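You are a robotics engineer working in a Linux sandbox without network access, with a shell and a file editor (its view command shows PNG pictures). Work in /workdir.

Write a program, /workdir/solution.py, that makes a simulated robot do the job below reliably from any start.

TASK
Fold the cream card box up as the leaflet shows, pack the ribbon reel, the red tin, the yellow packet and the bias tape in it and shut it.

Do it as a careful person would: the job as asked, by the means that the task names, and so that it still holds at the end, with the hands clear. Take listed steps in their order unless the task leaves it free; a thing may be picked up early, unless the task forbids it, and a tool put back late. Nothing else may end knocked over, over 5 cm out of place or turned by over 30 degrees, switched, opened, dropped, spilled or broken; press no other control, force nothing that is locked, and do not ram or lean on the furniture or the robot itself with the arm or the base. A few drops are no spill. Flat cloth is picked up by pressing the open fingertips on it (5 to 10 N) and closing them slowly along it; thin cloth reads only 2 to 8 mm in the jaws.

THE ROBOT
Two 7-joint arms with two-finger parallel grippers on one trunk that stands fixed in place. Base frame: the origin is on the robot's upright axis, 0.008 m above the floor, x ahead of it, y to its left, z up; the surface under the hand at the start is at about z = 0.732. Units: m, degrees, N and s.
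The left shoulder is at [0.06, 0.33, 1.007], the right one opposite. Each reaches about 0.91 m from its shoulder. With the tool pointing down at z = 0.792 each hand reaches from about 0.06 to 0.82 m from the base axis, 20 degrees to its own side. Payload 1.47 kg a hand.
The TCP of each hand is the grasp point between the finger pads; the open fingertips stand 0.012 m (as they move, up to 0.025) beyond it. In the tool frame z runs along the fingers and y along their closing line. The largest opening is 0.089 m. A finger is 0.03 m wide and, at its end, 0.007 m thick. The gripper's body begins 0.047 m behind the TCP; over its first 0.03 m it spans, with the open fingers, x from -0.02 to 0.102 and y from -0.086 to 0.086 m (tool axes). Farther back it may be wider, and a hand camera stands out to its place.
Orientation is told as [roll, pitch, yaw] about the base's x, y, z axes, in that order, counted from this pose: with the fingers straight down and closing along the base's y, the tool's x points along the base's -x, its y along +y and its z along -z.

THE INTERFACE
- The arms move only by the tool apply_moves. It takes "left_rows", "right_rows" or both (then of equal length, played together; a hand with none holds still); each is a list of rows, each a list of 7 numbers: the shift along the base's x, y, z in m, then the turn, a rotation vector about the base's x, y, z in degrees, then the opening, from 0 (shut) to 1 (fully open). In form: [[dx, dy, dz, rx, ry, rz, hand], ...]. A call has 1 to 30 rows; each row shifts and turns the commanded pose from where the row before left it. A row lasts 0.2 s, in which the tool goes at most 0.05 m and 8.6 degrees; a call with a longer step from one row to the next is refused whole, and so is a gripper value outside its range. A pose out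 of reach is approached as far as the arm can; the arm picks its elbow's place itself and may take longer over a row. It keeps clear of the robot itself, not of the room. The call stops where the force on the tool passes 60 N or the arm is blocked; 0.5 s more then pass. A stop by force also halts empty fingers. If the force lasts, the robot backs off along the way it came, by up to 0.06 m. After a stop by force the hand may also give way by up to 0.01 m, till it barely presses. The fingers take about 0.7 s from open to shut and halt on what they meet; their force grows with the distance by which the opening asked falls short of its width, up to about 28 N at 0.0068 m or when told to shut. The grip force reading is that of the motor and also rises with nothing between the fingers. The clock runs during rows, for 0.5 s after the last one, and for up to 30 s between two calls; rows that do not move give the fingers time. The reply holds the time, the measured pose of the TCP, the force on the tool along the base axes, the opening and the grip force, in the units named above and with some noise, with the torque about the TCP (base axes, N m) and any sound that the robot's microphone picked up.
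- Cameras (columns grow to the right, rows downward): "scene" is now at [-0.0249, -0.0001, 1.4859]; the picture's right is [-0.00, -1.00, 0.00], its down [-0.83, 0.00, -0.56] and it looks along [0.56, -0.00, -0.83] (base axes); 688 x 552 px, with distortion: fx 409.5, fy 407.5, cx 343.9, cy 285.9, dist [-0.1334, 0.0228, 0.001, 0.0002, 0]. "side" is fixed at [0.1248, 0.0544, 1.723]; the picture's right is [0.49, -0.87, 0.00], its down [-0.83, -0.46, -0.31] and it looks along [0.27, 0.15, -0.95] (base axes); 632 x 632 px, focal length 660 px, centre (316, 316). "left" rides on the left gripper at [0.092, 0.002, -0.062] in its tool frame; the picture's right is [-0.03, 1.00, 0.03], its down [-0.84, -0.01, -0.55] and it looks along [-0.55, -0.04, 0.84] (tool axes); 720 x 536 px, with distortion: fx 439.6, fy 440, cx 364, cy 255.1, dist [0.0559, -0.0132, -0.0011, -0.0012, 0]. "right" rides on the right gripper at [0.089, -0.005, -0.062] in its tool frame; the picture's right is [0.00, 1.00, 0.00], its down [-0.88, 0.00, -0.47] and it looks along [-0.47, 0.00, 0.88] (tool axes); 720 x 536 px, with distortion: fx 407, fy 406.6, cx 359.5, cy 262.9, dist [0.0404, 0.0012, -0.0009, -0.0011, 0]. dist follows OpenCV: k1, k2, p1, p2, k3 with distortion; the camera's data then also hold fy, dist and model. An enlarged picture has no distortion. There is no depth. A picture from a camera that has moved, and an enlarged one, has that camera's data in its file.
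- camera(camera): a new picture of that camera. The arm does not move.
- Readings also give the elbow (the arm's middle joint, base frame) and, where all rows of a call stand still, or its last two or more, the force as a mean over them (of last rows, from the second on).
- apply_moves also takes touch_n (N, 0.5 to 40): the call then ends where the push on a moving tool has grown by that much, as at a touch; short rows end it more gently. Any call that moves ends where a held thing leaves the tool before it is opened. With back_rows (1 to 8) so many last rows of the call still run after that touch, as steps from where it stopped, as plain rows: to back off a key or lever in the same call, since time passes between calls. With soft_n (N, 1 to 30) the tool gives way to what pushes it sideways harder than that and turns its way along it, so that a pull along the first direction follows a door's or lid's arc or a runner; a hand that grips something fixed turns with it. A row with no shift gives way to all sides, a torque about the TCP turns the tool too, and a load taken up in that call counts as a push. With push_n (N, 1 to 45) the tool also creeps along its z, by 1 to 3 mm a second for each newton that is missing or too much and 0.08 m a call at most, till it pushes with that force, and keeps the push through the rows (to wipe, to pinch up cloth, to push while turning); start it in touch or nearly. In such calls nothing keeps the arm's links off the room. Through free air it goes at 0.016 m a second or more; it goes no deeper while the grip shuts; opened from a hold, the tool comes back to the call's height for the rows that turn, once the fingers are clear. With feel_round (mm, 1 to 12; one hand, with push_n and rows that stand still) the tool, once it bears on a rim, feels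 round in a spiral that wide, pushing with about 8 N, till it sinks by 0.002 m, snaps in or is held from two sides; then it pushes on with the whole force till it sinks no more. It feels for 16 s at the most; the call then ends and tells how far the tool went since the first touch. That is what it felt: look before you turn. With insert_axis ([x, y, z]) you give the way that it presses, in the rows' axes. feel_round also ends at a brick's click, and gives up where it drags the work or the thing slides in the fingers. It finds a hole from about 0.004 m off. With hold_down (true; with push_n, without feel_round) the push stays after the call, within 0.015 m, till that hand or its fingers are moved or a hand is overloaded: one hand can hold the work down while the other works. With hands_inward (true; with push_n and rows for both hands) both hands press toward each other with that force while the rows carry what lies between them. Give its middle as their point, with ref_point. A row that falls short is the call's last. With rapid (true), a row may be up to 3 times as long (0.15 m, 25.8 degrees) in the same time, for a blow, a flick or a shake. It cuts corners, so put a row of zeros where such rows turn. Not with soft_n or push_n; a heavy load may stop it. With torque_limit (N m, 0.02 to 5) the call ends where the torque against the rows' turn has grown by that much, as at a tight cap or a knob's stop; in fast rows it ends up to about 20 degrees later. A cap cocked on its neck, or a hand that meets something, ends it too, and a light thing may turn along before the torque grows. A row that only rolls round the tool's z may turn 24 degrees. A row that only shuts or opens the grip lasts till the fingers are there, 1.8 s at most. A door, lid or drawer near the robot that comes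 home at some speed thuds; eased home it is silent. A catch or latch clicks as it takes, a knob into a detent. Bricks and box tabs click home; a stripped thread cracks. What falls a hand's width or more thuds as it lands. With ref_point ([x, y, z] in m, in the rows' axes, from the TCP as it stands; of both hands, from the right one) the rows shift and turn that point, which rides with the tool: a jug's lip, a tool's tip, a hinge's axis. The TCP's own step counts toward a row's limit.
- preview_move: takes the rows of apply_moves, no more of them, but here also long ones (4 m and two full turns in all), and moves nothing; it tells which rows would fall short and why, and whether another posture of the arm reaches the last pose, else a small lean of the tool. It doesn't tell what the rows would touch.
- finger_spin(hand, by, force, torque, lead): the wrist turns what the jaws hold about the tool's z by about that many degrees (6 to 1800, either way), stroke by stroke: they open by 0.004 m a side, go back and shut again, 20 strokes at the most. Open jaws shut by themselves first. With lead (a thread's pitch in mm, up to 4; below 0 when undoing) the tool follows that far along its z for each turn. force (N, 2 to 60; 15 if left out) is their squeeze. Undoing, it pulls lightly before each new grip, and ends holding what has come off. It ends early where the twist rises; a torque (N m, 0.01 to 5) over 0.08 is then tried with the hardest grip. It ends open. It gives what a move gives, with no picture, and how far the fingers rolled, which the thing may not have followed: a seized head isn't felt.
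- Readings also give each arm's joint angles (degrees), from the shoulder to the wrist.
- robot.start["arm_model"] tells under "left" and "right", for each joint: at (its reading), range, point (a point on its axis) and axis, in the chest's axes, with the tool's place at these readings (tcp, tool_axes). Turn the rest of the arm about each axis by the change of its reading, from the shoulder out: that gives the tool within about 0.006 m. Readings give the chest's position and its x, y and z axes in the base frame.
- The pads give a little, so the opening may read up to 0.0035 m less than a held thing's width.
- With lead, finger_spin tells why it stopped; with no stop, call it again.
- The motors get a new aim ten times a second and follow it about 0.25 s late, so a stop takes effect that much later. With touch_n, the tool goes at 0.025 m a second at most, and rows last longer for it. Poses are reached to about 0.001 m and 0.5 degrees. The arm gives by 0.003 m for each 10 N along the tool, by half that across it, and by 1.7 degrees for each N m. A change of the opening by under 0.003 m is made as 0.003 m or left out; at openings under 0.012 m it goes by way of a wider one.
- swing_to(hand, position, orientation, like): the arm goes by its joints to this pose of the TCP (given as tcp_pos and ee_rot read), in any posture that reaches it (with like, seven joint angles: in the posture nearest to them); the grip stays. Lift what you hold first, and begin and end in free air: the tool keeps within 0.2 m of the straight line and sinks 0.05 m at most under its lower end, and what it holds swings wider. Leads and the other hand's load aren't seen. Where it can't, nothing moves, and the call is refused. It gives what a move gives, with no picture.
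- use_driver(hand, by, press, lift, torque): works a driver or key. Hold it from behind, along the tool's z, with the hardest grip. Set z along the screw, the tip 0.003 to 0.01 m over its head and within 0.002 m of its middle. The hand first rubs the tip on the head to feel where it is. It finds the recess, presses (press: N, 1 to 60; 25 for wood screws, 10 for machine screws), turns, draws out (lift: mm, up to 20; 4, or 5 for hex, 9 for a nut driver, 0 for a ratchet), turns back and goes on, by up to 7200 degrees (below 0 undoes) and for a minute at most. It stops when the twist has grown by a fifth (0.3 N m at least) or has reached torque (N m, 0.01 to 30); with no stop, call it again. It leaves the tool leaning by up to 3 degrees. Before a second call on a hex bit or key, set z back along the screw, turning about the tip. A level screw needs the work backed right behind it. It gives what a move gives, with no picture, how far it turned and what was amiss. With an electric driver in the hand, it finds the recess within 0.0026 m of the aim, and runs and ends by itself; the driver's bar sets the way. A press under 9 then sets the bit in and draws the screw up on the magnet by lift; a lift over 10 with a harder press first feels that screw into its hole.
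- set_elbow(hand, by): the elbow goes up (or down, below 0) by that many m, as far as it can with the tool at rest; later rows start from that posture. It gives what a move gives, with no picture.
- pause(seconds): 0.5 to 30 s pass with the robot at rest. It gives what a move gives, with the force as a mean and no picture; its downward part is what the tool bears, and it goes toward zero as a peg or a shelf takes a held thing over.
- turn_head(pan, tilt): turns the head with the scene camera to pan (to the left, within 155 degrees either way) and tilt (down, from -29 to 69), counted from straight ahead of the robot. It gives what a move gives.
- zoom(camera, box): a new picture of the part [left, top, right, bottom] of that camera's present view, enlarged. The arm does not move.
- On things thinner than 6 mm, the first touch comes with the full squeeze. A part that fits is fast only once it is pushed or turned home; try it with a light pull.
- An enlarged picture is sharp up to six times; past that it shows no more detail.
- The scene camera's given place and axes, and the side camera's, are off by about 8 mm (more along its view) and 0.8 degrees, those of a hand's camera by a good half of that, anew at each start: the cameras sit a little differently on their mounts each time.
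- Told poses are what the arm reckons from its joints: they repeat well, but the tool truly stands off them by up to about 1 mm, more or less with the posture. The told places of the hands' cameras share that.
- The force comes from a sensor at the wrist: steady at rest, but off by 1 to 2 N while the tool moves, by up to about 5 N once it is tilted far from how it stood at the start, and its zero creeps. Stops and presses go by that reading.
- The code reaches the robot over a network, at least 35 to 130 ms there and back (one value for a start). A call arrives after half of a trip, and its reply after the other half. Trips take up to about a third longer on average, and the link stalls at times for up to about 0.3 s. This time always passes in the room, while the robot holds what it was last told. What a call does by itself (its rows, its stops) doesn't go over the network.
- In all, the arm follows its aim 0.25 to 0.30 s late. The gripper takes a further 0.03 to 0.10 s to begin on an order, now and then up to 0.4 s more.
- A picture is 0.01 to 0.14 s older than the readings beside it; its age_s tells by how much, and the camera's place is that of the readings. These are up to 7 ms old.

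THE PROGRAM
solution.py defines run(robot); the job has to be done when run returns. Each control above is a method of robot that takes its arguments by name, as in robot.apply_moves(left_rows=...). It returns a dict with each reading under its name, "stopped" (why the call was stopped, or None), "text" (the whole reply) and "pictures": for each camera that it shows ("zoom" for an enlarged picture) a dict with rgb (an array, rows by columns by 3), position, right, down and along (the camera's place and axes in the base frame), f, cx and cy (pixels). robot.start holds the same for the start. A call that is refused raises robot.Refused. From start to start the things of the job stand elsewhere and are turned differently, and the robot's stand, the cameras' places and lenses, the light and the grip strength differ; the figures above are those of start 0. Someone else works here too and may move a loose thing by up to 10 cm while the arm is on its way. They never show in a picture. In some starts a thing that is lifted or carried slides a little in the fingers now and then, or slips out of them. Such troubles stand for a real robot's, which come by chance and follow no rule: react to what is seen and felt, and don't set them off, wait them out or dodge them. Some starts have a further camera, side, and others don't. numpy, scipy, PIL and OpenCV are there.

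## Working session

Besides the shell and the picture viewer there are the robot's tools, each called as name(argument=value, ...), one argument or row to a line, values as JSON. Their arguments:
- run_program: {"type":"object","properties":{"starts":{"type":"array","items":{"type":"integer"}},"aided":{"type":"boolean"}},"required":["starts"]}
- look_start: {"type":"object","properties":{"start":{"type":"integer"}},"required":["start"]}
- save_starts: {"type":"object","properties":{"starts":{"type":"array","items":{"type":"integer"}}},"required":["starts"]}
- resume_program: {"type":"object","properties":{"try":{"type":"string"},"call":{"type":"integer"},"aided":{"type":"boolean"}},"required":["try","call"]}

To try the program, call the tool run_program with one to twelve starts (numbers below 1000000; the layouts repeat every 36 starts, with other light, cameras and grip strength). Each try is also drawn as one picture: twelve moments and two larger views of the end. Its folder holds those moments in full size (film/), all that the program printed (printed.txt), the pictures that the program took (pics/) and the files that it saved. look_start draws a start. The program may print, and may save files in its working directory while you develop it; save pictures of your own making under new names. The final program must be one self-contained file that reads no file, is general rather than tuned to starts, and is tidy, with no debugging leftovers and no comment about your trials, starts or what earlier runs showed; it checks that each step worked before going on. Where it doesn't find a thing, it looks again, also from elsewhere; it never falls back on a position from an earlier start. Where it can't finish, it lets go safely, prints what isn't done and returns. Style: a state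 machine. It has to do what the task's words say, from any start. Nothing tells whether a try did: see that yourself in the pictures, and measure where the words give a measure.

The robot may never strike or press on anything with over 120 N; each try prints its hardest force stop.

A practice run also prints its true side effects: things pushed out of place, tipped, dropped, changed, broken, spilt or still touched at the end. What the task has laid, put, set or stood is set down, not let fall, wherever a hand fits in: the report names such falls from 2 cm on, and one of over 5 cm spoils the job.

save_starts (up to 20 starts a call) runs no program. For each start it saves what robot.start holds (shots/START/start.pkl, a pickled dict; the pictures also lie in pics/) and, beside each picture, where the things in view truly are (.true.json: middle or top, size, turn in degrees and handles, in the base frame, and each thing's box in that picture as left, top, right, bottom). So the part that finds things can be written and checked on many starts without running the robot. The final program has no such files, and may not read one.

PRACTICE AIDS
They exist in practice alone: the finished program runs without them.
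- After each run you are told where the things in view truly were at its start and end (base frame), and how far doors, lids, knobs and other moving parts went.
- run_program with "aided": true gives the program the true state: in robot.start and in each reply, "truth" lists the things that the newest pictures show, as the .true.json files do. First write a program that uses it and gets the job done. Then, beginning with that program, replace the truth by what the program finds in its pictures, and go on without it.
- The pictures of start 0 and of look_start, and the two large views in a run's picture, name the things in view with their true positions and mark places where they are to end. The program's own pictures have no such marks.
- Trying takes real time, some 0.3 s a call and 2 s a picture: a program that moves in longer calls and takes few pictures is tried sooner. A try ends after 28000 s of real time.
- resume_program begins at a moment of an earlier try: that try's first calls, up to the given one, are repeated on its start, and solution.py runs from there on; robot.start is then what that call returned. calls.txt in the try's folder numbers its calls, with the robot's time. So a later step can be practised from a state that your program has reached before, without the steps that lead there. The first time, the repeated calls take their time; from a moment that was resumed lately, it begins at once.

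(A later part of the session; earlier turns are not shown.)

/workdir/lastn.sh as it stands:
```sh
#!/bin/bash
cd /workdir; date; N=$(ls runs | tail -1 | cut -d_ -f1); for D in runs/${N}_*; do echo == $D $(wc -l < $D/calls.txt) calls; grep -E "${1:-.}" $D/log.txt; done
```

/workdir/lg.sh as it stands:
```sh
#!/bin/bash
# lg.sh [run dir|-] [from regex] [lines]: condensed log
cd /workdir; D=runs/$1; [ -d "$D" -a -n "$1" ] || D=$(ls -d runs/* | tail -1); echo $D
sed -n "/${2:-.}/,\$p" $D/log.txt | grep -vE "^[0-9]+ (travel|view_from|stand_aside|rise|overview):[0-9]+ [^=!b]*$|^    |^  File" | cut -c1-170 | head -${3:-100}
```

View /workdir/m.png

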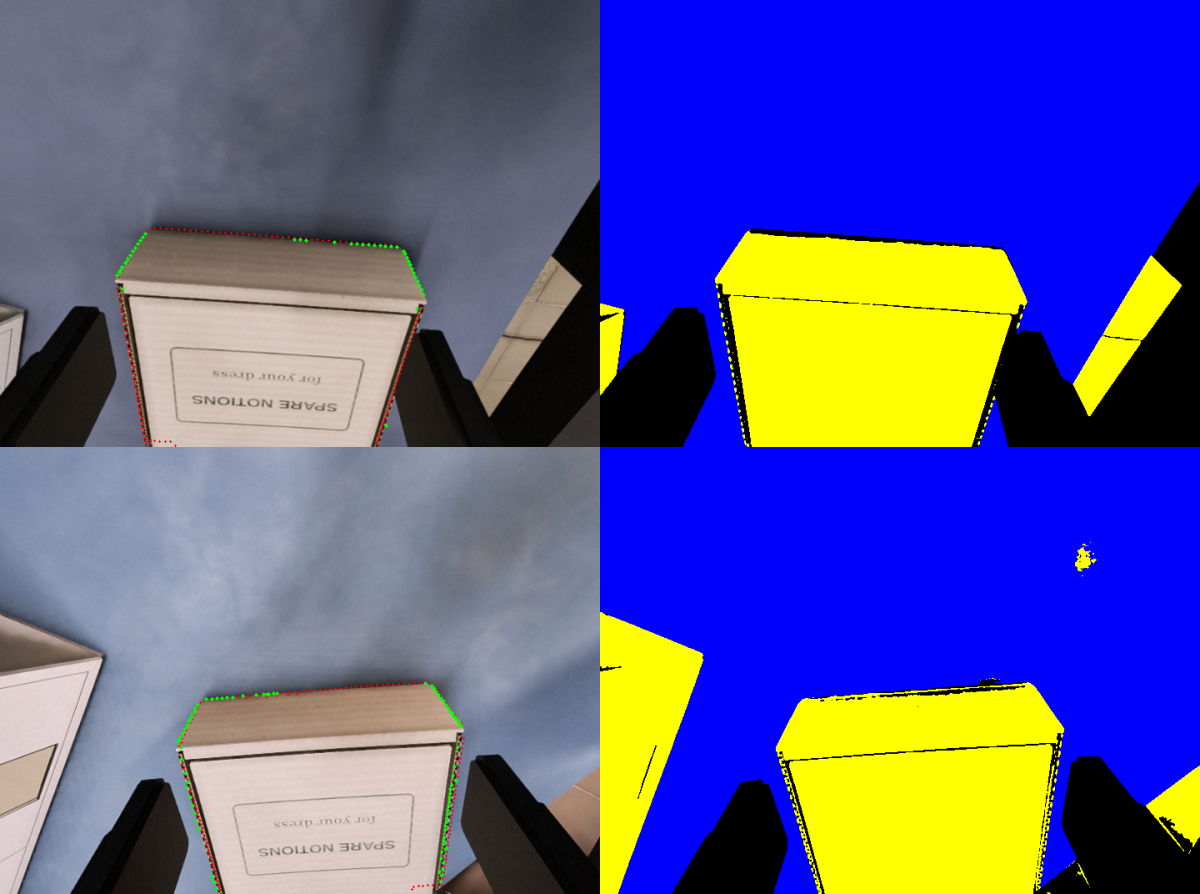

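run_program(
  starts=[14,16,27,33,3,10,7,15],
  aided=true,
)

```text
start 14: the program ran to its end; ended at 118 s after 66 calls; force stops 0; side effects: notions box is still touched; picture: runs/063_start14/film.png
truly, at the start (base frame, m): cream card box middle [0.379, 0.04, 0.745], turned -4.0 degrees; ribbon reel middle [0.339, -0.177, 0.754], turned -12.0 degrees; cream card box inside top [0.379, 0.042, 0.747], turned -4.0 degrees; red tin middle [0.275, -0.179, 0.752], turned 4.0 degrees; yellow packet middle [0.422, -0.215, 0.752], turned 149.0 degrees; bias tape middle [0.573, 0.026, 0.753], turned 80.0 degrees; cream card box back wall middle [0.387, 0.148, 0.745], turned to -0.0 degrees (shut 90.0, open 0.0); cream card box left back ear middle [0.274, 0.156, 0.745], turned to 0.0 degrees (shut 90.0, open 0.0); cream card box left side middle [0.266, 0.048, 0.745], turned to -0.0 degrees (shut 90.0, open 0.0); cream card box right back ear middle [0.5, 0.14, 0.745], turned to 0.0 degrees (shut 90.0, open 0.0); cream card box lid middle [0.394, 0.251, 0.745], turned to 0.0 degrees (shut 90.0, open 0.0); cream card box right side middle [0.492, 0.032, 0.745], turned to -0.0 degrees (shut 90.0, open 0.0); cream card box left lid wing middle [0.292, 0.262, 0.745], turned to 0.0 degrees (shut 90.0, open 0.0); cream card box inner wall middle [0.367, -0.127, 0.745], turned to -0.0 degrees (shut 90.0, open 0.0); cream card box right lid wing middle [0.497, 0.247, 0.745], turned to 0.0 degrees (shut 90.0, open 0.0); cream card box front wall middle [0.371, -0.068, 0.745], turned to -0.0 degrees (shut 90.0, open 0.0)
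truly, at the end (base frame, m): cream card box middle [0.351, 0.055, 0.745], turned 5.0 degrees; ribbon reel middle [0.335, -0.244, 0.754], turned -11.0 degrees; cream card box inside top [0.351, 0.056, 0.747], turned 5.0 degrees; red tin middle [0.359, -0.322, 0.752], turned 4.0 degrees; yellow packet middle [0.422, -0.215, 0.752], turned 149.0 degrees; bias tape middle [0.573, 0.026, 0.753], turned 80.0 degrees; cream card box front wall middle [0.361, -0.053, 0.746], turned to 0.6 degrees (shut 90.0, open 0.0); cream card box wall top middle [0.364, -0.083, 0.746], turned to 0.4 degrees (shut 90.0, open 0.0); cream card box right side middle [0.464, 0.066, 0.746], turned to 0.0 degrees (shut 90.0, open 0.0); cream card box inner wall middle [0.367, -0.112, 0.747], turned to 0.2 degrees (shut 90.0, open 0.0); cream card box right front ear middle [0.474, -0.041, 0.746], turned to 0.0 degrees (shut 90.0, open 0.0); cream card box left side middle [0.238, 0.044, 0.746], turned to 0.0 degrees (shut 90.0, open 0.0); cream card box left front ear middle [0.249, -0.063, 0.746], turned to 0.0 degrees (shut 90.0, open 0.0); cream card box back wall middle [0.34, 0.163, 0.745], turned to 0.0 degrees (shut 90.0, open 0.0); cream card box right back ear middle [0.453, 0.173, 0.746], turned to 0.0 degrees (shut 90.0, open 0.0); cream card box left back ear middle [0.228, 0.151, 0.746], turned to 1.2 degrees (shut 90.0, open 0.0)
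truly, parts that move: cream card box back wall turns from 90 (shut) to 0 (open) degrees: -0 at the start, -0 to -0 on the way, 0 at the end; cream card box left back ear turns from 90 (shut) to 0 (open) degrees: 0 at the start, 0 to 2.3 on the way, 1.2 at the end; cream card box left side turns from 90 (shut) to 0 (open) degrees: -0 at the start, -0 to 0.2 on the way, 0 at the end; cream card box right back ear turns from 90 (shut) to 0 (open) degrees: 0 at the start, 0 to 0 on the way, 0 at the end; cream card box lid turns from 90 (shut) to 0 (open) degrees: 0 at the start, 0 to 0 on the way, 0 at the end; cream card box right side turns from 90 (shut) to 0 (open) degrees: -0 at the start, -0 to -0 on the way, 0 at the end; cream card box left lid wing turns from 90 (shut) to 0 (open) degrees: 0 at the start, 0 to 0 on the way, 0 at the end; cream card box inner wall turns from 90 (shut) to 0 (open) degrees: -0 at the start, -0 to 0.2 on the way, 0.2 at the end

start 16: the program ran to its end; ended at 59 s after 30 calls; force stops 0; side effects: none; picture: runs/063_start16/film.png
truly, at the start (base frame, m): cream card box middle [0.6, 0.146, 0.744], turned -1.0 degrees; ribbon reel middle [0.738, -0.099, 0.752], turned -32.0 degrees; cream card box inside top [0.6, 0.147, 0.745], turned -1.0 degrees; red tin middle [0.524, -0.112, 0.751], turned 117.0 degrees; yellow packet middle [0.632, -0.101, 0.75], turned -152.0 degrees; bias tape middle [0.817, -0.009, 0.752], turned -76.0 degrees; cream card box left side middle [0.487, 0.148, 0.744], turned to -0.0 degrees (shut 90.0, open 0.0); cream card box left front ear middle [0.484, 0.041, 0.744], turned to -0.0 degrees (shut 90.0, open 0.0); cream card box inner wall middle [0.596, -0.022, 0.744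], turned to -0.0 degrees (shut 90.0, open 0.0); cream card box left back ear middle [0.489, 0.256, 0.744], turned to 0.0 degrees (shut 90.0, open 0.0); cream card box wall top middle [0.597, 0.008, 0.744], turned to -0.0 degrees (shut 90.0, open 0.0); cream card box front wall middle [0.597, 0.037, 0.744], turned to -0.0 degrees (shut 90.0, open 0.0); cream card box back wall middle [0.602, 0.254, 0.744], turned to -0.0 degrees (shut 90.0, open 0.0); cream card box right front ear middle [0.71, 0.035, 0.744], turned to -0.0 degrees (shut 90.0, open 0.0); cream card box left lid wing middle [0.502, 0.363, 0.744], turned to 0.0 degrees (shut 90.0, open 0.0); cream card box lid middle [0.605, 0.357, 0.744], turned to 0.0 degrees (shut 90.0, open 0.0)
truly, at the end (base frame, m): cream card box middle [0.6, 0.146, 0.744], turned -1.0 degrees; ribbon reel middle [0.738, -0.099, 0.752], turned -32.0 degrees; cream card box inside top [0.6, 0.147, 0.745], turned -1.0 degrees; red tin middle [0.587, -0.146, 0.751], turned 118.0 degrees; yellow packet middle [0.632, -0.101, 0.75], turned -152.0 degrees; bias tape middle [0.817, -0.009, 0.752], turned -76.0 degrees; cream card box inner wall middle [0.596, -0.022, 0.744], turned to -0.0 degrees (shut 90.0, open 0.0); cream card box wall top middle [0.597, 0.008, 0.744], turned to -0.0 degrees (shut 90.0, open 0.0); cream card box left front ear middle [0.484, 0.041, 0.744], turned to -0.0 degrees (shut 90.0, open 0.0); cream card box front wall middle [0.597, 0.037, 0.744], turned to -0.0 degrees (shut 90.0, open 0.0); cream card box right front ear middle [0.71, 0.035, 0.744], turned to -0.0 degrees (shut 90.0, open 0.0); cream card box left side middle [0.487, 0.148, 0.744], turned to 0.0 degrees (shut 90.0, open 0.0); cream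 card box right side middle [0.713, 0.143, 0.744], turned to 0.0 degrees (shut 90.0, open 0.0); cream card box left lid wing middle [0.502, 0.363, 0.744], turned to 0.0 degrees (shut 90.0, open 0.0); cream card box left back ear middle [0.489, 0.256, 0.744], turned to 0.0 degrees (shut 90.0, open 0.0); cream card box back wall middle [0.602, 0.254, 0.744], turned to 0.0 degrees (shut 90.0, open 0.0)
truly, parts that move: cream card box left side turns from 90 (shut) to 0 (open) degrees: -0 at the start, -0 to -0 on the way, 0 at the end; cream card box left front ear turns from 90 (shut) to 0 (open) degrees: -0 at the start, -0 to -0 on the way, -0 at the end; cream card box inner wall turns from 90 (shut) to 0 (open) degrees: -0 at the start, -0 to -0 on the way, -0 at the end; cream card box left back ear turns from 90 (shut) to 0 (open) degrees: 0 at the start, 0 to 0 on the way, 0 at the end; cream card box wall top turns from 90 (shut) to 0 (open) degrees: -0 at the start, -0 to -0 on the way, -0 at the end; cream card box front wall turns from 90 (shut) to 0 (open) degrees: -0 at the start, -0 to -0 on the way, -0 at the end; cream card box back wall turns from 90 (shut) to 0 (open) degrees: -0 at the start, -0 to -0 on the way, 0 at the end; cream card box right front ear turns from 90 (shut) to 0 (open) degrees: -0 at the start, -0 to -0 on the way, -0 at the end

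start 27: the program ran to its end; ended at 101 s after 44 calls; force stops 0; side effects: the hand isn't clear of notions box; picture: runs/063_start27/film.png
truly, at the start (base frame, m): cream card box middle [0.526, 0.139, 0.747], turned -79.0 degrees; ribbon reel middle [0.297, -0.032, 0.756], turned -136.0 degrees; cream card box inside top [0.527, 0.139, 0.749], turned -79.0 degrees; red tin middle [0.526, -0.181, 0.755], turned 161.0 degrees; yellow packet middle [0.474, -0.099, 0.755], turned -106.0 degrees; bias tape middle [0.375, -0.055, 0.755], turned -168.0 degrees; cream card box left front ear middle [0.398, 0.229, 0.747], turned to -0.0 degrees (shut 90.0, open 0.0); cream card box front wall middle [0.42, 0.118, 0.747], turned to -0.0 degrees (shut 90.0, open 0.0); cream card box wall top middle [0.39, 0.112, 0.747], turned to -0.0 degrees (shut 90.0, open 0.0); cream card box left side middle [0.504, 0.25, 0.747], turned to -0.0 degrees (shut 90.0, open 0.0); cream card box inner wall middle [0.361, 0.106, 0.747], turned to -0.0 degrees (shut 90.0, open 0.0); cream card box right front ear middle [0.442, 0.007, 0.747], turned to -0.0 degrees (shut 90.0, open 0.0); cream card box left back ear middle [0.609, 0.27, 0.747], turned to 0.0 degrees (shut 90.0, open 0.0); cream card box right side middle [0.548, 0.028, 0.747], turned to -0.0 degrees (shut 90.0, open 0.0); cream card box back wall middle [0.632, 0.16, 0.747], turned to -0.0 degrees (shut 90.0, open 0.0); leaflet middle [0.831, -0.112, 0.878], turned -122.0 degrees
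truly, at the end (base frame, m): cream card box middle [0.528, 0.134, 0.747], turned -79.0 degrees; ribbon reel middle [0.297, -0.032, 0.756], turned -136.0 degrees; cream card box inside top [0.53, 0.134, 0.749], turned -79.0 degrees; red tin middle [0.526, -0.181, 0.755], turned 161.0 degrees; yellow packet middle [0.474, -0.099, 0.755], turned -106.0 degrees; bias tape middle [0.364, -0.097, 0.755], turned 128.0 degrees; cream card box left back ear middle [0.611, 0.266, 0.747], turned to -0.0 degrees (shut 90.0, open 0.0); cream card box left front ear middle [0.4, 0.223, 0.747], turned to 0.0 degrees (shut 90.0, open 0.0); cream card box wall top middle [0.393, 0.106, 0.747], turned to -0.1 degrees (shut 90.0, open 0.0); cream card box front wall middle [0.422, 0.112, 0.747], turned to 0.2 degrees (shut 90.0, open 0.0); cream card box inner wall middle [0.364, 0.1, 0.747], turned to -0.2 degrees (shut 90.0, open 0.0); cream card box left side middle [0.506, 0.245, 0.747], turned to 0.2 degrees (shut 90.0, open 0.0); cream card box left lid wing middle [0.718, 0.277, 0.747], turned to 0.6 degrees (shut 90.0, open 0.0); cream card box back wall middle [0.634, 0.155, 0.747], turned to -0.0 degrees (shut 90.0, open 0.0); cream card box lid middle [0.735, 0.176, 0.747], turned to 0.0 degrees (shut 90.0, open 0.0); cream card box right front ear middle [0.445, 0.002, 0.747], turned to 0.0 degrees (shut 90.0, open 0.0)
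truly, parts that move: cream card box left front ear turns from 90 (shut) to 0 (open) degrees: -0 at the start, -0 to -0 on the way, 0 at the end; cream card box front wall turns from 90 (shut) to 0 (open) degrees: -0 at the start, -0 to 0.2 on the way, 0.2 at the end; cream card box wall top turns from 90 (shut) to 0 (open) degrees: -0 at the start, -0.7 to -0 on the way, -0.1 at the end; cream card box left side turns from 90 (shut) to 0 (open) degrees: -0 at the start, -0 to 1 on the way, 0.2 at the end; cream card box inner wall turns from 90 (shut) to 0 (open) degrees: -0 at the start, -0.8 to -0 on the way, -0.2 at the end; cream card box right front ear turns from 90 (shut) to 0 (open) degrees: -0 at the start, -0 to -0 on the way, 0 at the end; cream card box left back ear turns from 90 (shut) to 0 (open) degrees: 0 at the start, 0 to 0.1 on the way, -0 at the end; cream card box right side turns from 90 (shut) to 0 (open) degrees: -0 at the start, -0 to -0 on the way, 0 at the end

start 33: the program ran to its end; ended at 158 s after 88 calls; force stops 1, the hardest at 60 N; side effects: notions box is still touched; picture: runs/063_start33/film.png
truly, at the start (base frame, m): cream card box middle [0.653, 0.178, 0.734], turned -24.0 degrees; ribbon reel middle [0.5, 0.004, 0.742], turned 54.0 degrees; cream card box inside top [0.654, 0.18, 0.735], turned -24.0 degrees; red tin middle [0.431, 0.065, 0.741], turned 66.0 degrees; yellow packet middle [0.413, -0.068, 0.74], turned -68.0 degrees; bias tape middle [0.624, -0.162, 0.741], turned 37.0 degrees; cream card box left front ear middle [0.506, 0.125, 0.734], turned to -0.0 degrees (shut 90.0, open 0.0); cream card box left side middle [0.55, 0.224, 0.734], turned to -0.0 degrees (shut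 90.0, open 0.0); cream card box inner wall middle [0.586, 0.025, 0.734], turned to -0.0 degrees (shut 90.0, open 0.0); cream card box left back ear middle [0.593, 0.322, 0.734], turned to 0.0 degrees (shut 90.0, open 0.0); cream card box wall top middle [0.598, 0.052, 0.734], turned to -0.0 degrees (shut 90.0, open 0.0); cream card box front wall middle [0.61, 0.079, 0.734], turned to -0.0 degrees (shut 90.0, open 0.0); cream card box back wall middle [0.697, 0.277, 0.734], turned to -0.0 degrees (shut 90.0, open 0.0); cream card box right front ear middle [0.713, 0.034, 0.734], turned to -0.0 degrees (shut 90.0, open 0.0); cream card box left lid wing middle [0.646, 0.416, 0.734], turned to 0.0 degrees (shut 90.0, open 0.0)
truly, at the end (base frame, m): cream card box middle [0.549, 0.111, 0.734], turned -9.0 degrees; ribbon reel middle [0.49, -0.202, 0.742], turned 54.0 degrees; cream card box inside top [0.549, 0.113, 0.735], turned -9.0 degrees; red tin middle [0.341, -0.116, 0.741], turned 66.0 degrees; yellow packet middle [0.374, -0.195, 0.74], turned -67.0 degrees; bias tape middle [0.624, -0.162, 0.741], turned 37.0 degrees; cream card box right side middle [0.661, 0.094, 0.734], turned to 0.1 degrees (shut 90.0, open 0.0); cream card box front wall middle [0.533, 0.004, 0.734], turned to 0.5 degrees (shut 90.0, open 0.0); cream card box right back ear middle [0.677, 0.2, 0.734], turned to 0.0 degrees (shut 90.0, open 0.0); cream card box wall top middle [0.528, -0.026, 0.734], turned to 0.2 degrees (shut 90.0, open 0.0); cream card box back wall middle [0.565, 0.218, 0.734], turned to 0.0 degrees (shut 90.0, open 0.0); cream card box left side middle [0.437, 0.128, 0.734], turned to 0.3 degrees (shut 90.0, open 0.0); cream card box inner wall middle [0.524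, -0.055, 0.735], turned to 0.1 degrees (shut 90.0, open 0.0); cream card box left front ear middle [0.421, 0.022, 0.734], turned to 0.0 degrees (shut 90.0, open 0.0); cream card box right front ear middle [0.644, -0.013, 0.734], turned to 0.0 degrees (shut 90.0, open 0.0); cream card box right lid wing middle [0.683, 0.307, 0.734], turned to 0.0 degrees (shut 90.0, open 0.0)
truly, parts that move: cream card box left front ear turns from 90 (shut) to 0 (open) degrees: -0 at the start, -0 to -0 on the way, 0 at the end; cream card box left side turns from 90 (shut) to 0 (open) degrees: -0 at the start, -0 to 0.3 on the way, 0.3 at the end; cream card box inner wall turns from 90 (shut) to 0 (open) degrees: -0 at the start, -0 to 0.1 on the way, 0.1 at the end; cream card box left back ear turns from 90 (shut) to 0 (open) degrees: 0 at the start, 0 to 2.1 on the way, 1.1 at the end; cream card box wall top turns from 90 (shut) to 0 (open) degrees: -0 at the start, -0 to 0.2 on the way, 0.2 at the end; cream card box front wall turns from 90 (shut) to 0 (open) degrees: -0 at the start, -0 to 0.7 on the way, 0.5 at the end; cream card box back wall turns from 90 (shut) to 0 (open) degrees: -0 at the start, -0 to -0 on the way, 0 at the end; cream card box right front ear turns from 90 (shut) to 0 (open) degrees: -0 at the start, -0 to -0 on the way, 0 at the end

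start 3: the program ran to its end; ended at 512 s after 224 calls; force stops 0; side effects: notions box back is still touched; picture: runs/063_start3/film.png
truly, at the start (base frame, m): cream card box middle [0.369, 0.229, 0.733], turned -16.0 degrees; ribbon reel middle [0.29, -0.122, 0.741], turned 103.0 degrees; cream card box inside top [0.37, 0.23, 0.734], turned -16.0 degrees; red tin middle [0.473, -0.182, 0.74], turned -79.0 degrees; yellow packet middle [0.356, -0.061, 0.74], turned 173.0 degrees; bias tape middle [0.263, -0.006, 0.74], turned 80.0 degrees; cream card box right front ear middle [0.447, 0.093, 0.733], turned to -0.0 degrees (shut 90.0, open 0.0); cream card box inner wall middle [0.321, 0.068, 0.733], turned to -0.0 degrees (shut 90.0, open 0.0); cream card box wall top middle [0.33, 0.096, 0.733], turned to -0.0 degrees (shut 90.0, open 0.0); cream card box right side middle [0.478, 0.196, 0.733], turned to -0.0 degrees (shut 90.0, open 0.0); cream card box front wall middle [0.338, 0.125, 0.733], turned to -0.0 degrees (shut 90.0, open 0.0); cream card box back wall middle [0.4, 0.332, 0.733], turned to -0.0 degrees (shut 90.0, open 0.0); cream card box right back ear middle [0.508, 0.3, 0.733], turned to 0.0 degrees (shut 90.0, open 0.0); cream card box left side middle [0.261, 0.261, 0.733], turned to -0.0 degrees (shut 90.0, open 0.0); cream card box left front ear middle [0.23, 0.158, 0.733], turned to -0.0 degrees (shut 90.0, open 0.0); leaflet middle [0.724, 0.185, 0.864], turned -89.0 degrees
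truly, at the end (base frame, m): cream card box middle [0.469, 0.041, 0.733], turned 15.0 degrees; ribbon reel middle [0.29, -0.122, 0.741], turned 103.0 degrees; cream card box inside top [0.469, 0.042, 0.734], turned 15.0 degrees; red tin middle [0.473, -0.182, 0.74], turned -79.0 degrees; yellow packet middle [0.356, -0.061, 0.74], turned 173.0 degrees; bias tape middle [0.374, -0.161, 0.74], turned 118.0 degrees; cream card box back wall middle [0.442, 0.146, 0.733], turned to -0.1 degrees (shut 90.0, open 0.0); cream card box left back ear middle [0.394, 0.101, 0.759], turned to 91.1 degrees (shut 90.0, open 0.0); cream card box lid middle [0.416, 0.245, 0.734], turned to 1.2 degrees (shut 90.0, open 0.0); cream card box right back ear middle [0.506, 0.126, 0.759], turned to 99.1 degrees (shut 90.0, open 0.0); cream card box left lid wing middle [0.336, 0.227, 0.755], turned to 91.1 degrees (shut 90.0, open 0.0); cream card box right lid wing middle [0.494, 0.269, 0.755], turned to 91.6 degrees (shut 90.0, open 0.0); cream card box left side middle [0.386, 0.019, 0.759], turned to 89.9 degrees (shut 90.0, open 0.0); cream card box right side middle [0.553, 0.063, 0.759], turned to 90.1 degrees (shut 90.0, open 0.0); cream card box lid flap middle [0.393, 0.334, 0.752], turned to 44.4 degrees (shut 90.0, open 0.0); cream card box inner wall middle [0.488, -0.032, 0.761], turned to 98.5 degrees (shut 90.0, open 0.0)
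truly, parts that move: cream card box right front ear turns from 90 (shut) to 0 (open) degrees: -0 at the start, -27.9 to 171.9 on the way, 89.6 at the end; cream card box inner wall turns from 90 (shut) to 0 (open) degrees: -0 at the start, -0 to 127.8 on the way, 98.5 at the end; cream card box wall top turns from 90 (shut) to 0 (open) degrees: -0 at the start, -0 to 83.7 on the way, 80.6 at the end; cream card box right side turns from 90 (shut) to 0 (open) degrees: -0 at the start, -0 to 146.8 on the way, 90.1 at the end; cream card box front wall turns from 90 (shut) to 0 (open) degrees: -0 at the start, -0 to 90.7 on the way, 89.5 at the end; cream card box back wall turns from 90 (shut) to 0 (open) degrees: -0 at the start, -0.1 to 0.2 on the way, -0.1 at the end; cream card box right back ear turns from 90 (shut) to 0 (open) degrees: 0 at the start, -27.9 to 171.9 on the way, 99.1 at the end; cream card box left side turns from 90 (shut) to 0 (open) degrees: -0 at the start, -0 to 146.5 on the way, 89.9 at the end

start 10: the program ran to its end; ended at 99 s after 52 calls; force stops 0; side effects: the hand isn't clear of notions box; picture: runs/063_start10/film.png
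truly, at the start (base frame, m): cream card box middle [0.545, 0.136, 0.747], turned 18.0 degrees; ribbon reel middle [0.525, -0.153, 0.756], turned -79.0 degrees; cream card box inside top [0.545, 0.137, 0.748], turned 18.0 degrees; red tin middle [0.72, -0.007, 0.754], turned 127.0 degrees; yellow packet middle [0.461, -0.083, 0.754], turned 128.0 degrees; bias tape middle [0.592, -0.175, 0.755], turned -145.0 degrees; cream card box left side middle [0.438, 0.1, 0.747], turned to -0.0 degrees (shut 90.0, open 0.0); cream card box left back ear middle [0.404, 0.202, 0.747], turned to 0.0 degrees (shut 90.0, open 0.0); cream card box left front ear middle [0.472, -0.002, 0.747], turned to -0.0 degrees (shut 90.0, open 0.0); cream card box inner wall middle [0.598, -0.023, 0.747], turned to -0.0 degrees (shut 90.0, open 0.0); cream card box back wall middle [0.511, 0.238, 0.747], turned to -0.0 degrees (shut 90.0, open 0.0); cream card box wall top middle [0.589, 0.005, 0.747], turned to -0.0 degrees (shut 90.0, open 0.0); cream card box left lid wing middle [0.381, 0.307, 0.747], turned to 0.0 degrees (shut 90.0, open 0.0); cream card box front wall middle [0.58, 0.033, 0.747], turned to -0.0 degrees (shut 90.0, open 0.0); cream card box lid middle [0.479, 0.336, 0.747], turned to 0.0 degrees (shut 90.0, open 0.0); cream card box right side middle [0.653, 0.171, 0.747], turned to -0.0 degrees (shut 90.0, open 0.0)
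truly, at the end (base frame, m): cream card box middle [0.547, 0.138, 0.747], turned 19.0 degrees; ribbon reel middle [0.525, -0.153, 0.756], turned -79.0 degrees; cream card box inside top [0.546, 0.14, 0.748], turned 19.0 degrees; red tin middle [0.677, -0.133, 0.754], turned 127.0 degrees; yellow packet middle [0.448, -0.175, 0.754], turned 112.0 degrees; bias tape middle [0.592, -0.175, 0.755], turned -145.0 degrees; cream card box left back ear middle [0.405, 0.203, 0.747], turned to 0.2 degrees (shut 90.0, open 0.0); cream card box left front ear middle [0.474, 0.0, 0.747], turned to 0.0 degrees (shut 90.0, open 0.0); cream card box wall top middle [0.591, 0.007, 0.747], turned to -0.0 degrees (shut 90.0, open 0.0); cream card box front wall middle [0.582, 0.036, 0.747], turned to 0.0 degrees (shut 90.0, open 0.0); cream card box inner wall middle [0.601, -0.021, 0.747], turned to -0.0 degrees (shut 90.0, open 0.0); cream card box left side middle [0.439, 0.101, 0.747], turned to 0.0 degrees (shut 90.0, open 0.0); cream card box back wall middle [0.511, 0.24, 0.747], turned to -0.0 degrees (shut 90.0, open 0.0); cream card box left lid wing middle [0.38, 0.308, 0.747], turned to 0.0 degrees (shut 90.0, open 0.0); cream card box lid middle [0.478, 0.338, 0.747], turned to 0.0 degrees (shut 90.0, open 0.0); cream card box right front ear middle [0.688, 0.073, 0.747], turned to 0.0 degrees (shut 90.0, open 0.0)
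truly, parts that move: cream card box left side turns from 90 (shut) to 0 (open) degrees: -0 at the start, -0 to -0 on the way, 0 at the end; cream card box left back ear turns from 90 (shut) to 0 (open) degrees: 0 at the start, 0 to 0.2 on the way, 0.2 at the end; cream card box left front ear turns from 90 (shut) to 0 (open) degrees: -0 at the start, -0 to -0 on the way, 0 at the end; cream card box inner wall turns from 90 (shut) to 0 (open) degrees: -0 at the start, -0 to -0 on the way, -0 at the end; cream card box back wall turns from 90 (shut) to 0 (open) degrees: -0 at the start, -0 to -0 on the way, -0 at the end; cream card box wall top turns from 90 (shut) to 0 (open) degrees: -0 at the start, -0 to -0 on the way, -0 at the end; cream card box left lid wing turns from 90 (shut) to 0 (open) degrees: 0 at the start, 0 to 0 on the way, 0 at the end; cream card box front wall turns from 90 (shut) to 0 (open) degrees: -0 at the start, -0 to -0 on the way, 0 at the end

start 7: the program ran to its end; ended at 552 s after 258 calls; force stops 0; side effects: none; picture: runs/063_start7/film.png
truly, at the start (base frame, m): cream card box middle [0.411, 0.047, 0.746], turned -9.0 degrees; ribbon reel middle [0.554, -0.153, 0.754], turned 48.0 degrees; cream card box inside top [0.411, 0.049, 0.748], turned -9.0 degrees; red tin middle [0.506, -0.214, 0.753], turned 31.0 degrees; yellow packet middle [0.315, -0.202, 0.753], turned 135.0 degrees; bias tape middle [0.406, -0.251, 0.753], turned 6.0 degrees; cream card box back wall middle [0.428, 0.154, 0.746], turned to -0.0 degrees (shut 90.0, open 0.0); cream card box right side middle [0.522, 0.029, 0.746], turned to -0.0 degrees (shut 90.0, open 0.0); cream card box right back ear middle [0.539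, 0.135, 0.746], turned to 0.0 degrees (shut 90.0, open 0.0); cream card box left side middle [0.299, 0.065, 0.746], turned to -0.0 degrees (shut 90.0, open 0.0); cream card box front wall middle [0.393, -0.06, 0.746], turned to -0.0 degrees (shut 90.0, open 0.0); cream card box left back ear middle [0.316, 0.172, 0.746], turned to 0.0 degrees (shut 90.0, open 0.0); cream card box lid middle [0.445, 0.256, 0.746], turned to 0.0 degrees (shut 90.0, open 0.0); cream card box right front ear middle [0.505, -0.077, 0.746], turned to -0.0 degrees (shut 90.0, open 0.0); cream card box right lid wing middle [0.546, 0.243, 0.746], turned to 0.0 degrees (shut 90.0, open 0.0); cream card box wall top middle [0.389, -0.089, 0.746], turned to -0.0 degrees (shut 90.0, open 0.0)
truly, at the end (base frame, m): cream card box middle [0.421, 0.043, 0.746], turned 0.0 degrees; ribbon reel middle [0.448, 0.083, 0.757], turned 33.0 degrees; cream card box inside top [0.421, 0.045, 0.748], turned 0.0 degrees; red tin middle [0.5, -0.155, 0.753], turned 28.0 degrees; yellow packet middle [0.315, -0.202, 0.753], turned 135.0 degrees; bias tape middle [0.379, 0.075, 0.756], turned -90.0 degrees; cream card box lid flap middle [0.419, 0.346, 0.762], turned to 46.7 degrees (shut 90.0, open 0.0); cream card box right front ear middle [0.479, -0.035, 0.772], turned to 89.6 degrees (shut 90.0, open 0.0); cream card box front wall middle [0.422, -0.039, 0.773], turned to 89.5 degrees (shut 90.0, open 0.0); cream card box wall top middle [0.422, -0.036, 0.8], turned to 83.0 degrees (shut 90.0, open 0.0); cream card box inner wall middle [0.422, -0.032, 0.774], turned to 96.2 degrees (shut 90.0, open 0.0); cream card box left lid wing middle [0.339, 0.257, 0.767], turned to 93.1 degrees (shut 90.0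, open 0.0); cream card box right lid wing middle [0.501, 0.258, 0.767], turned to 93.3 degrees (shut 90.0, open 0.0); cream card box lid middle [0.42, 0.254, 0.746], turned to -0.0 degrees (shut 90.0, open 0.0); cream card box left front ear middle [0.365, -0.036, 0.772], turned to 89.6 degrees (shut 90.0, open 0.0); cream card box right side middle [0.508, 0.043, 0.773], turned to 90.4 degrees (shut 90.0, open 0.0)
truly, parts that move: cream card box back wall turns from 90 (shut) to 0 (open) degrees: -0 at the start, -0.1 to 0.2 on the way, 0 at the end; cream card box right side turns from 90 (shut) to 0 (open) degrees: -0 at the start, -0 to 150.5 on the way, 90.4 at the end; cream card box right back ear turns from 90 (shut) to 0 (open) degrees: 0 at the start, -42.7 to 172 on the way, 91.3 at the end; cream card box left side turns from 90 (shut) to 0 (open) degrees: -0 at the start, -0 to 152.5 on the way, 90.6 at the end; cream card box front wall turns from 90 (shut) to 0 (open) degrees: -0 at the start, -0 to 90.7 on the way, 89.5 at the end; cream card box left back ear turns from 90 (shut) to 0 (open) degrees: 0 at the start, -50.8 to 172 on the way, 91.8 at the end; cream card box lid turns from 90 (shut) to 0 (open) degrees: 0 at the start, -0.2 to 1.5 on the way, -0 at the end; cream card box right front ear turns from 90 (shut) to 0 (open) degrees: -0 at the start, -42.8 to 172 on the way, 89.6 at the end

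start 15: the program ran to its end; ended at 467 s after 193 calls; force stops 0; side effects: notions box lid is still touched; picture: runs/063_start15/film.png
truly, at the start (base frame, m): cream card box middle [0.582, 0.198, 0.732], turned -53.0 degrees; ribbon reel middle [0.544, -0.199, 0.74], turned 164.0 degrees; cream card box inside top [0.584, 0.199, 0.733], turned -53.0 degrees; red tin middle [0.499, -0.072, 0.739], turned -31.0 degrees; yellow packet middle [0.357, -0.051, 0.739], turned 69.0 degrees; bias tape middle [0.399, -0.133, 0.739], turned -180.0 degrees; cream card box left front ear middle [0.428, 0.223, 0.732], turned to -0.0 degrees (shut 90.0, open 0.0); cream card box wall top middle [0.472, 0.115, 0.732], turned to -0.0 degrees (shut 90.0, open 0.0); cream card box inner wall middle [0.449, 0.097, 0.732], turned to -0.0 degrees (shut 90.0, open 0.0); cream card box front wall middle [0.496, 0.133, 0.732], turned to -0.0 degrees (shut 90.0, open 0.0); cream card box right front ear middle [0.565, 0.043, 0.732], turned to -0.0 degrees (shut 90.0, open 0.0); cream card box left side middle [0.514, 0.288, 0.732], turned to -0.0 degrees (shut 90.0, open 0.0); cream card box right side middle [0.651, 0.108, 0.732], turned to -0.0 degrees (shut 90.0, open 0.0); cream card box left back ear middle [0.6, 0.353, 0.732], turned to 0.0 degrees (shut 90.0, open 0.0); cream card box back wall middle [0.669, 0.263, 0.732], turned to -0.0 degrees (shut 90.0, open 0.0)
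truly, at the end (base frame, m): cream card box middle [0.528, -0.008, 0.732], turned 12.0 degrees; ribbon reel middle [0.544, -0.199, 0.74], turned 164.0 degrees; cream card box inside top [0.527, -0.007, 0.733], turned 12.0 degrees; red tin middle [0.461, -0.199, 0.739], turned -31.0 degrees; yellow packet middle [0.357, -0.051, 0.739], turned 69.0 degrees; bias tape middle [0.399, -0.133, 0.739], turned -180.0 degrees; cream card box left lid wing middle [0.384, 0.181, 0.732], turned to 0.2 degrees (shut 90.0, open 0.0); cream card box back wall middle [0.506, 0.098, 0.732], turned to -0.0 degrees (shut 90.0, open 0.0); cream card box lid middle [0.485, 0.199, 0.732], turned to 0.0 degrees (shut 90.0, open 0.0); cream card box left back ear middle [0.456, 0.056, 0.758], turned to 91.1 degrees (shut 90.0, open 0.0); cream card box right back ear middle [0.568, 0.079, 0.758], turned to 91.0 degrees (shut 90.0, open 0.0); cream card box right lid wing middle [0.564, 0.218, 0.752], turned to 91.0 degrees (shut 90.0, open 0.0); cream card box lid flap middle [0.465, 0.295, 0.732], turned to 0.0 degrees (shut 90.0, open 0.0); cream card box left side middle [0.443, -0.026, 0.759], turned to 90.0 degrees (shut 90.0, open 0.0); cream card box right side middle [0.612, 0.009, 0.759], turned to 90.0 degrees (shut 90.0, open 0.0); cream card box inner wall middle [0.543, -0.082, 0.76], turned to 95.5 degrees (shut 90.0, open 0.0)
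truly, parts that move: cream card box left front ear turns from 90 (shut) to 0 (open) degrees: -0 at the start, -27.9 to 172 on the way, 89.6 at the end; cream card box wall top turns from 90 (shut) to 0 (open) degrees: -0 at the start, -0 to 86.8 on the way, 83.7 at the end; cream card box inner wall turns from 90 (shut) to 0 (open) degrees: -0 at the start, -0 to 124.6 on the way, 95.5 at the end; cream card box front wall turns from 90 (shut) to 0 (open) degrees: -0 at the start, -0 to 90.7 on the way, 89.5 at the end; cream card box right front ear turns from 90 (shut) to 0 (open) degrees: -0 at the start, -27.9 to 172 on the way, 89.6 at the end; cream card box left side turns from 90 (shut) to 0 (open) degrees: -0 at the start, -0.1 to 146.6 on the way, 90 at the end; cream card box right side turns from 90 (shut) to 0 (open) degrees: -0 at the start, -0 to 146.8 on the way, 90 at the end; cream card box left back ear turns from 90 (shut) to 0 (open) degrees: 0 at the start, -27.9 to 172 on the way, 91.1 at the end
```

```bash
cd /workdir && ./lastn.sh 'Setback|END|Error|!!|Not done|The box is' | cut -c1-200 | grep -v "held thing\|RuntimeE"
```

```text
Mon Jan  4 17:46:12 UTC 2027
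== runs/063_start10 52 calls
Setback in laying the blank within reach: the blank is not between the pads.
END Sr=0 Sl=0 EFr=0 EFl=0 EBr=0 EBl=0 F=0 T=-0 I=-0 B=-0 L=0 Wr=0 Wl=0 Fl=0
== runs/063_start14 66 calls
Setback in folding up the sides: the box moved before it was held.
END Sr=0 Sl=0 EFr=0 EFl=0 EBr=0 EBl=1 F=1 T=0 I=0 B=0 L=0 Wr=0 Wl=0 Fl=0
== runs/063_start15 193 calls
156 inner_wall:1208  r(31.8,-70.4,30.3) w89.7 F(-5.9,8.5,35.6) T=87 I=94 !!heard: click, click
193 bear:567  r(-0.1,166.9,9.8) w0.0 F(3.0,-1.3,43.3) !!stopped in row 5 (right hand): the arm was blocked; the commanded pose is now the measured one
Setback in folding up the lid's wings: the move was stopped: stopped in row 5 (right hand): the arm was blocked; the commanded pose is now the measured one.
END Sr=90 Sl=90 EFr=90 EFl=90 EBr=91 EBl=91 F=90 T=84 I=96 B=-0 L=0 Wr=91 Wl=0 Fl=0
== runs/063_start16 30 calls
Setback in laying the blank within reach: the red tin is not in the fingers.
END Sr=0 Sl=0 EFr=-0 EFl=-0 EBr=0 EBl=0 F=-0 T=-0 I=-0 B=0 L=-0 Wr=0 Wl=0 Fl=0
== runs/063_start27 44 calls
Setback in laying the blank within reach: the blank is not between the pads.
END Sr=0 Sl=0 EFr=0 EFl=0 EBr=0 EBl=-0 F=0 T=-0 I=-0 B=-0 L=0 Wr=0 Wl=1 Fl=0
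== runs/063_start3 224 calls
154 inner_wall:1208  r(34.8,-71.7,30.0) w89.2 F(-1.0,3.4,30.6) T=84 I=97 !!heard: click, click
Setback in folding up the lid's flap: the box is not where it was.
END Sr=90 Sl=90 EFr=90 EFl=90 EBr=99 EBl=91 F=90 T=81 I=98 B=-0 L=1 Wr=92 Wl=91 Fl=44
== runs/063_start33 88 calls
87 pry:1052  l(94.3,38.0,1.6) w88.8 F(0.1,0.3,0.3) box(0.0,-0.1,0.7,0.0) !!stopped in row 10 (right hand): the force on the tool passed its limit at 60 N (the readings are from after the stop); the co
Setback in folding up the sides: the move was stopped: stopped in row 10 (right hand): the force on the tool passed its limit at 60 N (the readings are from after the stop); the commanded pose is now 
END Sr=0 Sl=0 EFr=0 EFl=0 EBr=0 EBl=1 F=0 T=0 I=0 B=0 L=0 Wr=0 Wl=0
== runs/063_start7 258 calls
137 inner_wall:1208  r(35.0,-67.7,30.8) w89.2 F(-2.2,4.3,35.2) T=86 I=95 !!heard: click, click
Setback in packing the items: the red tin is not in the fingers.
END Sr=90 Sl=91 EFr=90 EFl=90 EBr=91 EBl=92 F=90 T=83 I=96 B=0 L=-0 Wr=93 Wl=93 Fl=47
```

```bash
cd /workdir && tl(){ echo "#### $1"; ./lg.sh $1 . 1000 | grep -v "^END\|Traceback\|RuntimeE\|^Setback" | tail -$2; }; tl 063_start10 4; tl 063_start27 4; tl 063_start14 8; tl 063_start33 9; tl 063_start15 3; tl 063_start16 9;  tl 063_start7 9; tl 063_start3 3; grep -A7 "== sides" runs/063_start{3,7,15}/log.txt | head -0; for s in 3 7 15; do grep -E "hold:|bear:" runs/063_start$s/log.txt | awk '{printf "%s:%s ",$1,$5}'; echo; done
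```

```text
#### 063_start10
46 travel:649  l(-123.2,99.2,117.9) w88.9 F(0.1,-0.0,-0.1) box(-4.0,-5.7,-1.1,0.0)
50 carry_blank:1285  l(-124.2,92.7,2.2) w88.9 F(-0.4,3.4,1.8) r(-83.5,-144.0,3.8) w88.9 F(0.4,-2.9,3.8) box(-3.9,-2.6,-1.1,0.0)
51 carry_blank:1288  l(-124.2,90.2,4.5) w88.9 F(0.2,-0.4,0.2) r(-84.7,-140.2,5.2) w88.9 F(-0.0,0.1,0.1) box(-2.4,-4.2,-0.1,0.0)
52 carry_blank:1288  l(-124.1,87.9,6.7) w88.9 F(0.1,-0.4,0.1) r(-85.7,-135.8,6.6) w88.9 F(-0.2,0.2,-0.0)
#### 063_start27
37 travel:649  l(-121.9,98.9,117.6) w88.8 F(0.1,-0.0,0.1) box(-3.9,-5.4,-0.3,0.0)
42 carry_blank:1285  l(-122.4,93.4,2.1) w88.8 F(-0.7,3.8,2.9) r(-82.7,-147.3,4.8) w89.2 F(0.3,-6.0,5.6) box(-3.1,-1.5,-0.3,1.0)
43 carry_blank:1288  l(-121.7,91.6,2.5) w88.8 F(-0.4,0.6,1.1) r(-80.5,-143.3,7.6) w88.8 F(-0.2,-0.5,-0.2) box(-1.1,-1.9,-0.3,0.0)
44 carry_blank:1288  l(-120.2,89.5,2.6) w88.8 F(-0.0,-0.5,0.9) r(-78.6,-139.4,10.2) w88.8 F(-0.1,-0.2,-0.0) box(0.4,-4.3,-0.3,0.0)
#### 063_start14
  # sight_box 358.6,48.2,744.0,6.0 n143 share 0.53 doubt 1.3 err(-6.9,7.6,-1.0)
== sides call 56 t 102.1
57 travel:649  r(-0.9,-199.3,130.8) w0.0 F(0.0,0.2,-0.3) box(-6.9,7.6,-1.0,0.0)
  # sight_box 358.8,48.5,744.0,5.9 n139 share 0.51 doubt 1.4 err(-7.1,7.2,-0.9)
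62 hold:1004  r(-1.9,-29.6,8.6) w0.0 F(-2.5,-3.8,21.7)
63 bear:567  r(-2.0,-29.6,8.4) w0.0 F(-1.0,-2.5,41.0)
64 bear:567  r(-2.0,-29.7,8.4) w0.0 F(0.6,-0.3,41.5)
  # sight_box 357.0,64.0,744.0,6.0 n114 share 0.44 doubt 0.8 err(-6.9,-8.3,-1.0)
#### 063_start33
== sides call 74 t 134.7
75 travel:649  r(0.0,-199.5,130.3) w0.0 F(0.2,-0.2,-0.1) box(1.0,0.7,-0.4,0.0)
  # sight_box 548.8,110.6,732.2,-9.6 n139 share 0.53 doubt 0.5 err(1.1,0.6,-0.4)
80 hold:1004  r(-0.9,-30.3,9.2) w0.0 F(-3.5,-1.9,23.2)
81 bear:567  r(-0.9,-30.4,9.3) w0.0 F(-1.2,-0.9,41.4)
  # sight_box 549.0,111.1,732.2,-9.7 n138 share 0.52 doubt 0.5 err(1.0,0.1,-0.3)
86 bear:567  r(-0.9,-30.9,9.3) w0.0 F(-5.9,0.5,41.5)
87 pry:1052  l(94.3,38.0,1.6) w88.8 F(0.1,0.3,0.3) box(0.0,-0.1,0.7,0.0) !!stopped in row 10 (right hand): the force on the tool passed its limit at 60 N (the readings ar
88 take_stop:622 pause l(94.4,38.0,1.5) w88.8 F(0.1,0.1,0.2) r(-1.1,-31.0,9.8) w0.0 F(-1.0,-0.7,3.8)
#### 063_start15
  # measure_fold 90 (2.33/0.05)
191 travel:649  l(-88.1,238.2,118.3) w88.9 F(-0.1,-0.2,0.0) box(0.9,1.0,0.5,0.0)
193 bear:567  r(-0.1,166.9,9.8) w0.0 F(3.0,-1.3,43.3) !!stopped in row 5 (right hand): the arm was blocked; the commanded pose is now the measured one
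#### 063_start16
22 pick:1331  r(-71.2,-259.7,33.6) w68.9 F(-0.0,0.2,0.0)
23 pick:1332  r(-70.6,-260.4,8.4) w68.9 F(0.0,-0.2,0.0)
24 pick:1336  r(-70.8,-260.4,3.2) w40.0 F(-0.1,-0.2,0.0)
25 pick:1336  r(-70.8,-260.4,3.1) w38.9 F(-0.1,-0.2,0.0)
26 pick:1336  r(-70.8,-260.4,2.9) w36.7 F(-0.1,-0.2,0.0)
27 pick:1336  r(-70.8,-260.4,2.8) w35.9 F(-0.1,-0.2,0.0)
28 pick:1336  r(-70.8,-260.4,2.7) w34.8 F(-0.1,-0.2,0.0)
29 pick:1336  r(-70.8,-260.4,2.6) w32.7 F(-0.1,-0.1,-0.0)
30 pick:1340  r(-70.7,-260.4,8.3) w68.9 F(-0.1,-0.1,0.0)
#### 063_start7
250 pick:1331  r(83.2,-257.8,33.2) w68.8 F(-0.7,-0.6,-0.6)
251 pick:1332  r(83.6,-258.5,8.5) w68.8 F(-0.9,-0.8,-0.4)
252 pick:1336  r(83.7,-258.5,3.6) w40.8 F(-0.8,-0.8,-0.5)
253 pick:1336  r(83.7,-258.5,3.3) w38.7 F(-0.8,-0.8,-0.5)
254 pick:1336  r(83.7,-258.5,3.3) w38.0 F(-0.8,-0.8,-0.5)
255 pick:1336  r(83.7,-258.5,3.1) w36.0 F(-0.8,-0.8,-0.4)
256 pick:1336  r(83.7,-258.5,3.0) w34.8 F(-0.8,-0.9,-0.5)
257 pick:1336  r(83.7,-258.5,2.9) w32.8 F(-0.8,-0.9,-0.5)
258 pick:1340  r(83.7,-258.5,8.6) w68.8 F(-0.8,-0.9,-0.5)
#### 063_start3
220 fold_up:1083  l(1.1,242.3,37.3) w88.9 F(0.5,3.0,0.6) Fl=90
221 fold_up:1097  l(1.3,289.3,37.2) w88.9 F(0.4,-0.1,0.3) Fl=44
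  # sight_box 470.0,42.4,731.8,14.7 n79 share 0.33 doubt 3.0 err(-1.3,-1.1,0.3)
51:F(-3.3,-0.2,20.9) 52:F(-2.5,-0.9,37.7) 53:F(-1.9,0.1,42.9) 59:F(-5.0,0.5,41.5) 72:F(5.7,-1.0,41.0) 109:F(-3.5,-0.5,22.5) 110:F(0.3,1.3,38.5) 135:F(0.3,4.5,41.3) 136:F(0.0,6.4,41.5) 148:F(-0.1,-4.2,41.2) 149:F(-0.0,-7.7,38.7) 172:F(-1.5,-0.1,17.1) 173:F(-2.6,0.1,34.6) 174:F(-0.7,0.1,38.1) 179:F(-7.6,0.2,41.8) 192:F(5.3,-0.7,41.2) 208:F(-2.7,0.7,17.1) 209:F(-3.0,0.1,34.5) 210:F(-0.5,-1.0,37.6) 215:F(0.5,-5.5,40.6) 
35:F(-2.4,-2.6,23.7) 36:F(-1.0,-2.5,40.8) 37:F(0.3,-1.2,41.9) 42:F(-6.0,0.7,42.5) 55:F(3.7,-2.4,44.2) 56:F(7.2,-0.1,42.2) 93:F(-3.6,0.6,21.9) 94:F(-0.2,2.9,38.4) 95:F(-0.8,0.3,40.9) 119:F(0.1,5.9,43.3) 131:F(-0.7,-3.9,40.3) 132:F(0.3,-8.0,39.3) 157:F(-4.9,-2.5,20.3) 158:F(-1.3,-1.2,36.3) 163:F(-6.5,1.8,41.1) 176:F(4.7,-1.3,41.0) 177:F(6.1,-2.0,43.2) 178:F(7.9,0.6,40.7) 194:F(-4.0,-2.3,20.5) 195:F(-1.6,-0.5,36.1) 196:F(-1.6,-1.3,39.0) 201:F(0.5,-5.3,40.7) 
58:F(-3.5,-3.0,22.9) 59:F(-1.1,-0.8,40.4) 64:F(-6.9,-0.2,43.6) 78:F(5.7,-1.0,41.2) 113:F(-3.9,2.0,19.6) 114:F(-2.0,1.9,37.3) 115:F(-0.3,0.6,38.4) 138:F(1.7,5.3,39.4) 139:F(-0.3,8.0,42.6) 151:F(0.2,-5.5,40.1) 173:F(-3.2,-1.9,19.3) 174:F(-3.4,-1.0,38.1) 175:F(-0.5,-0.3,38.2) 180:F(-5.6,-0.0,41.4) 193:F(3.0,-1.3,43.3) 
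```

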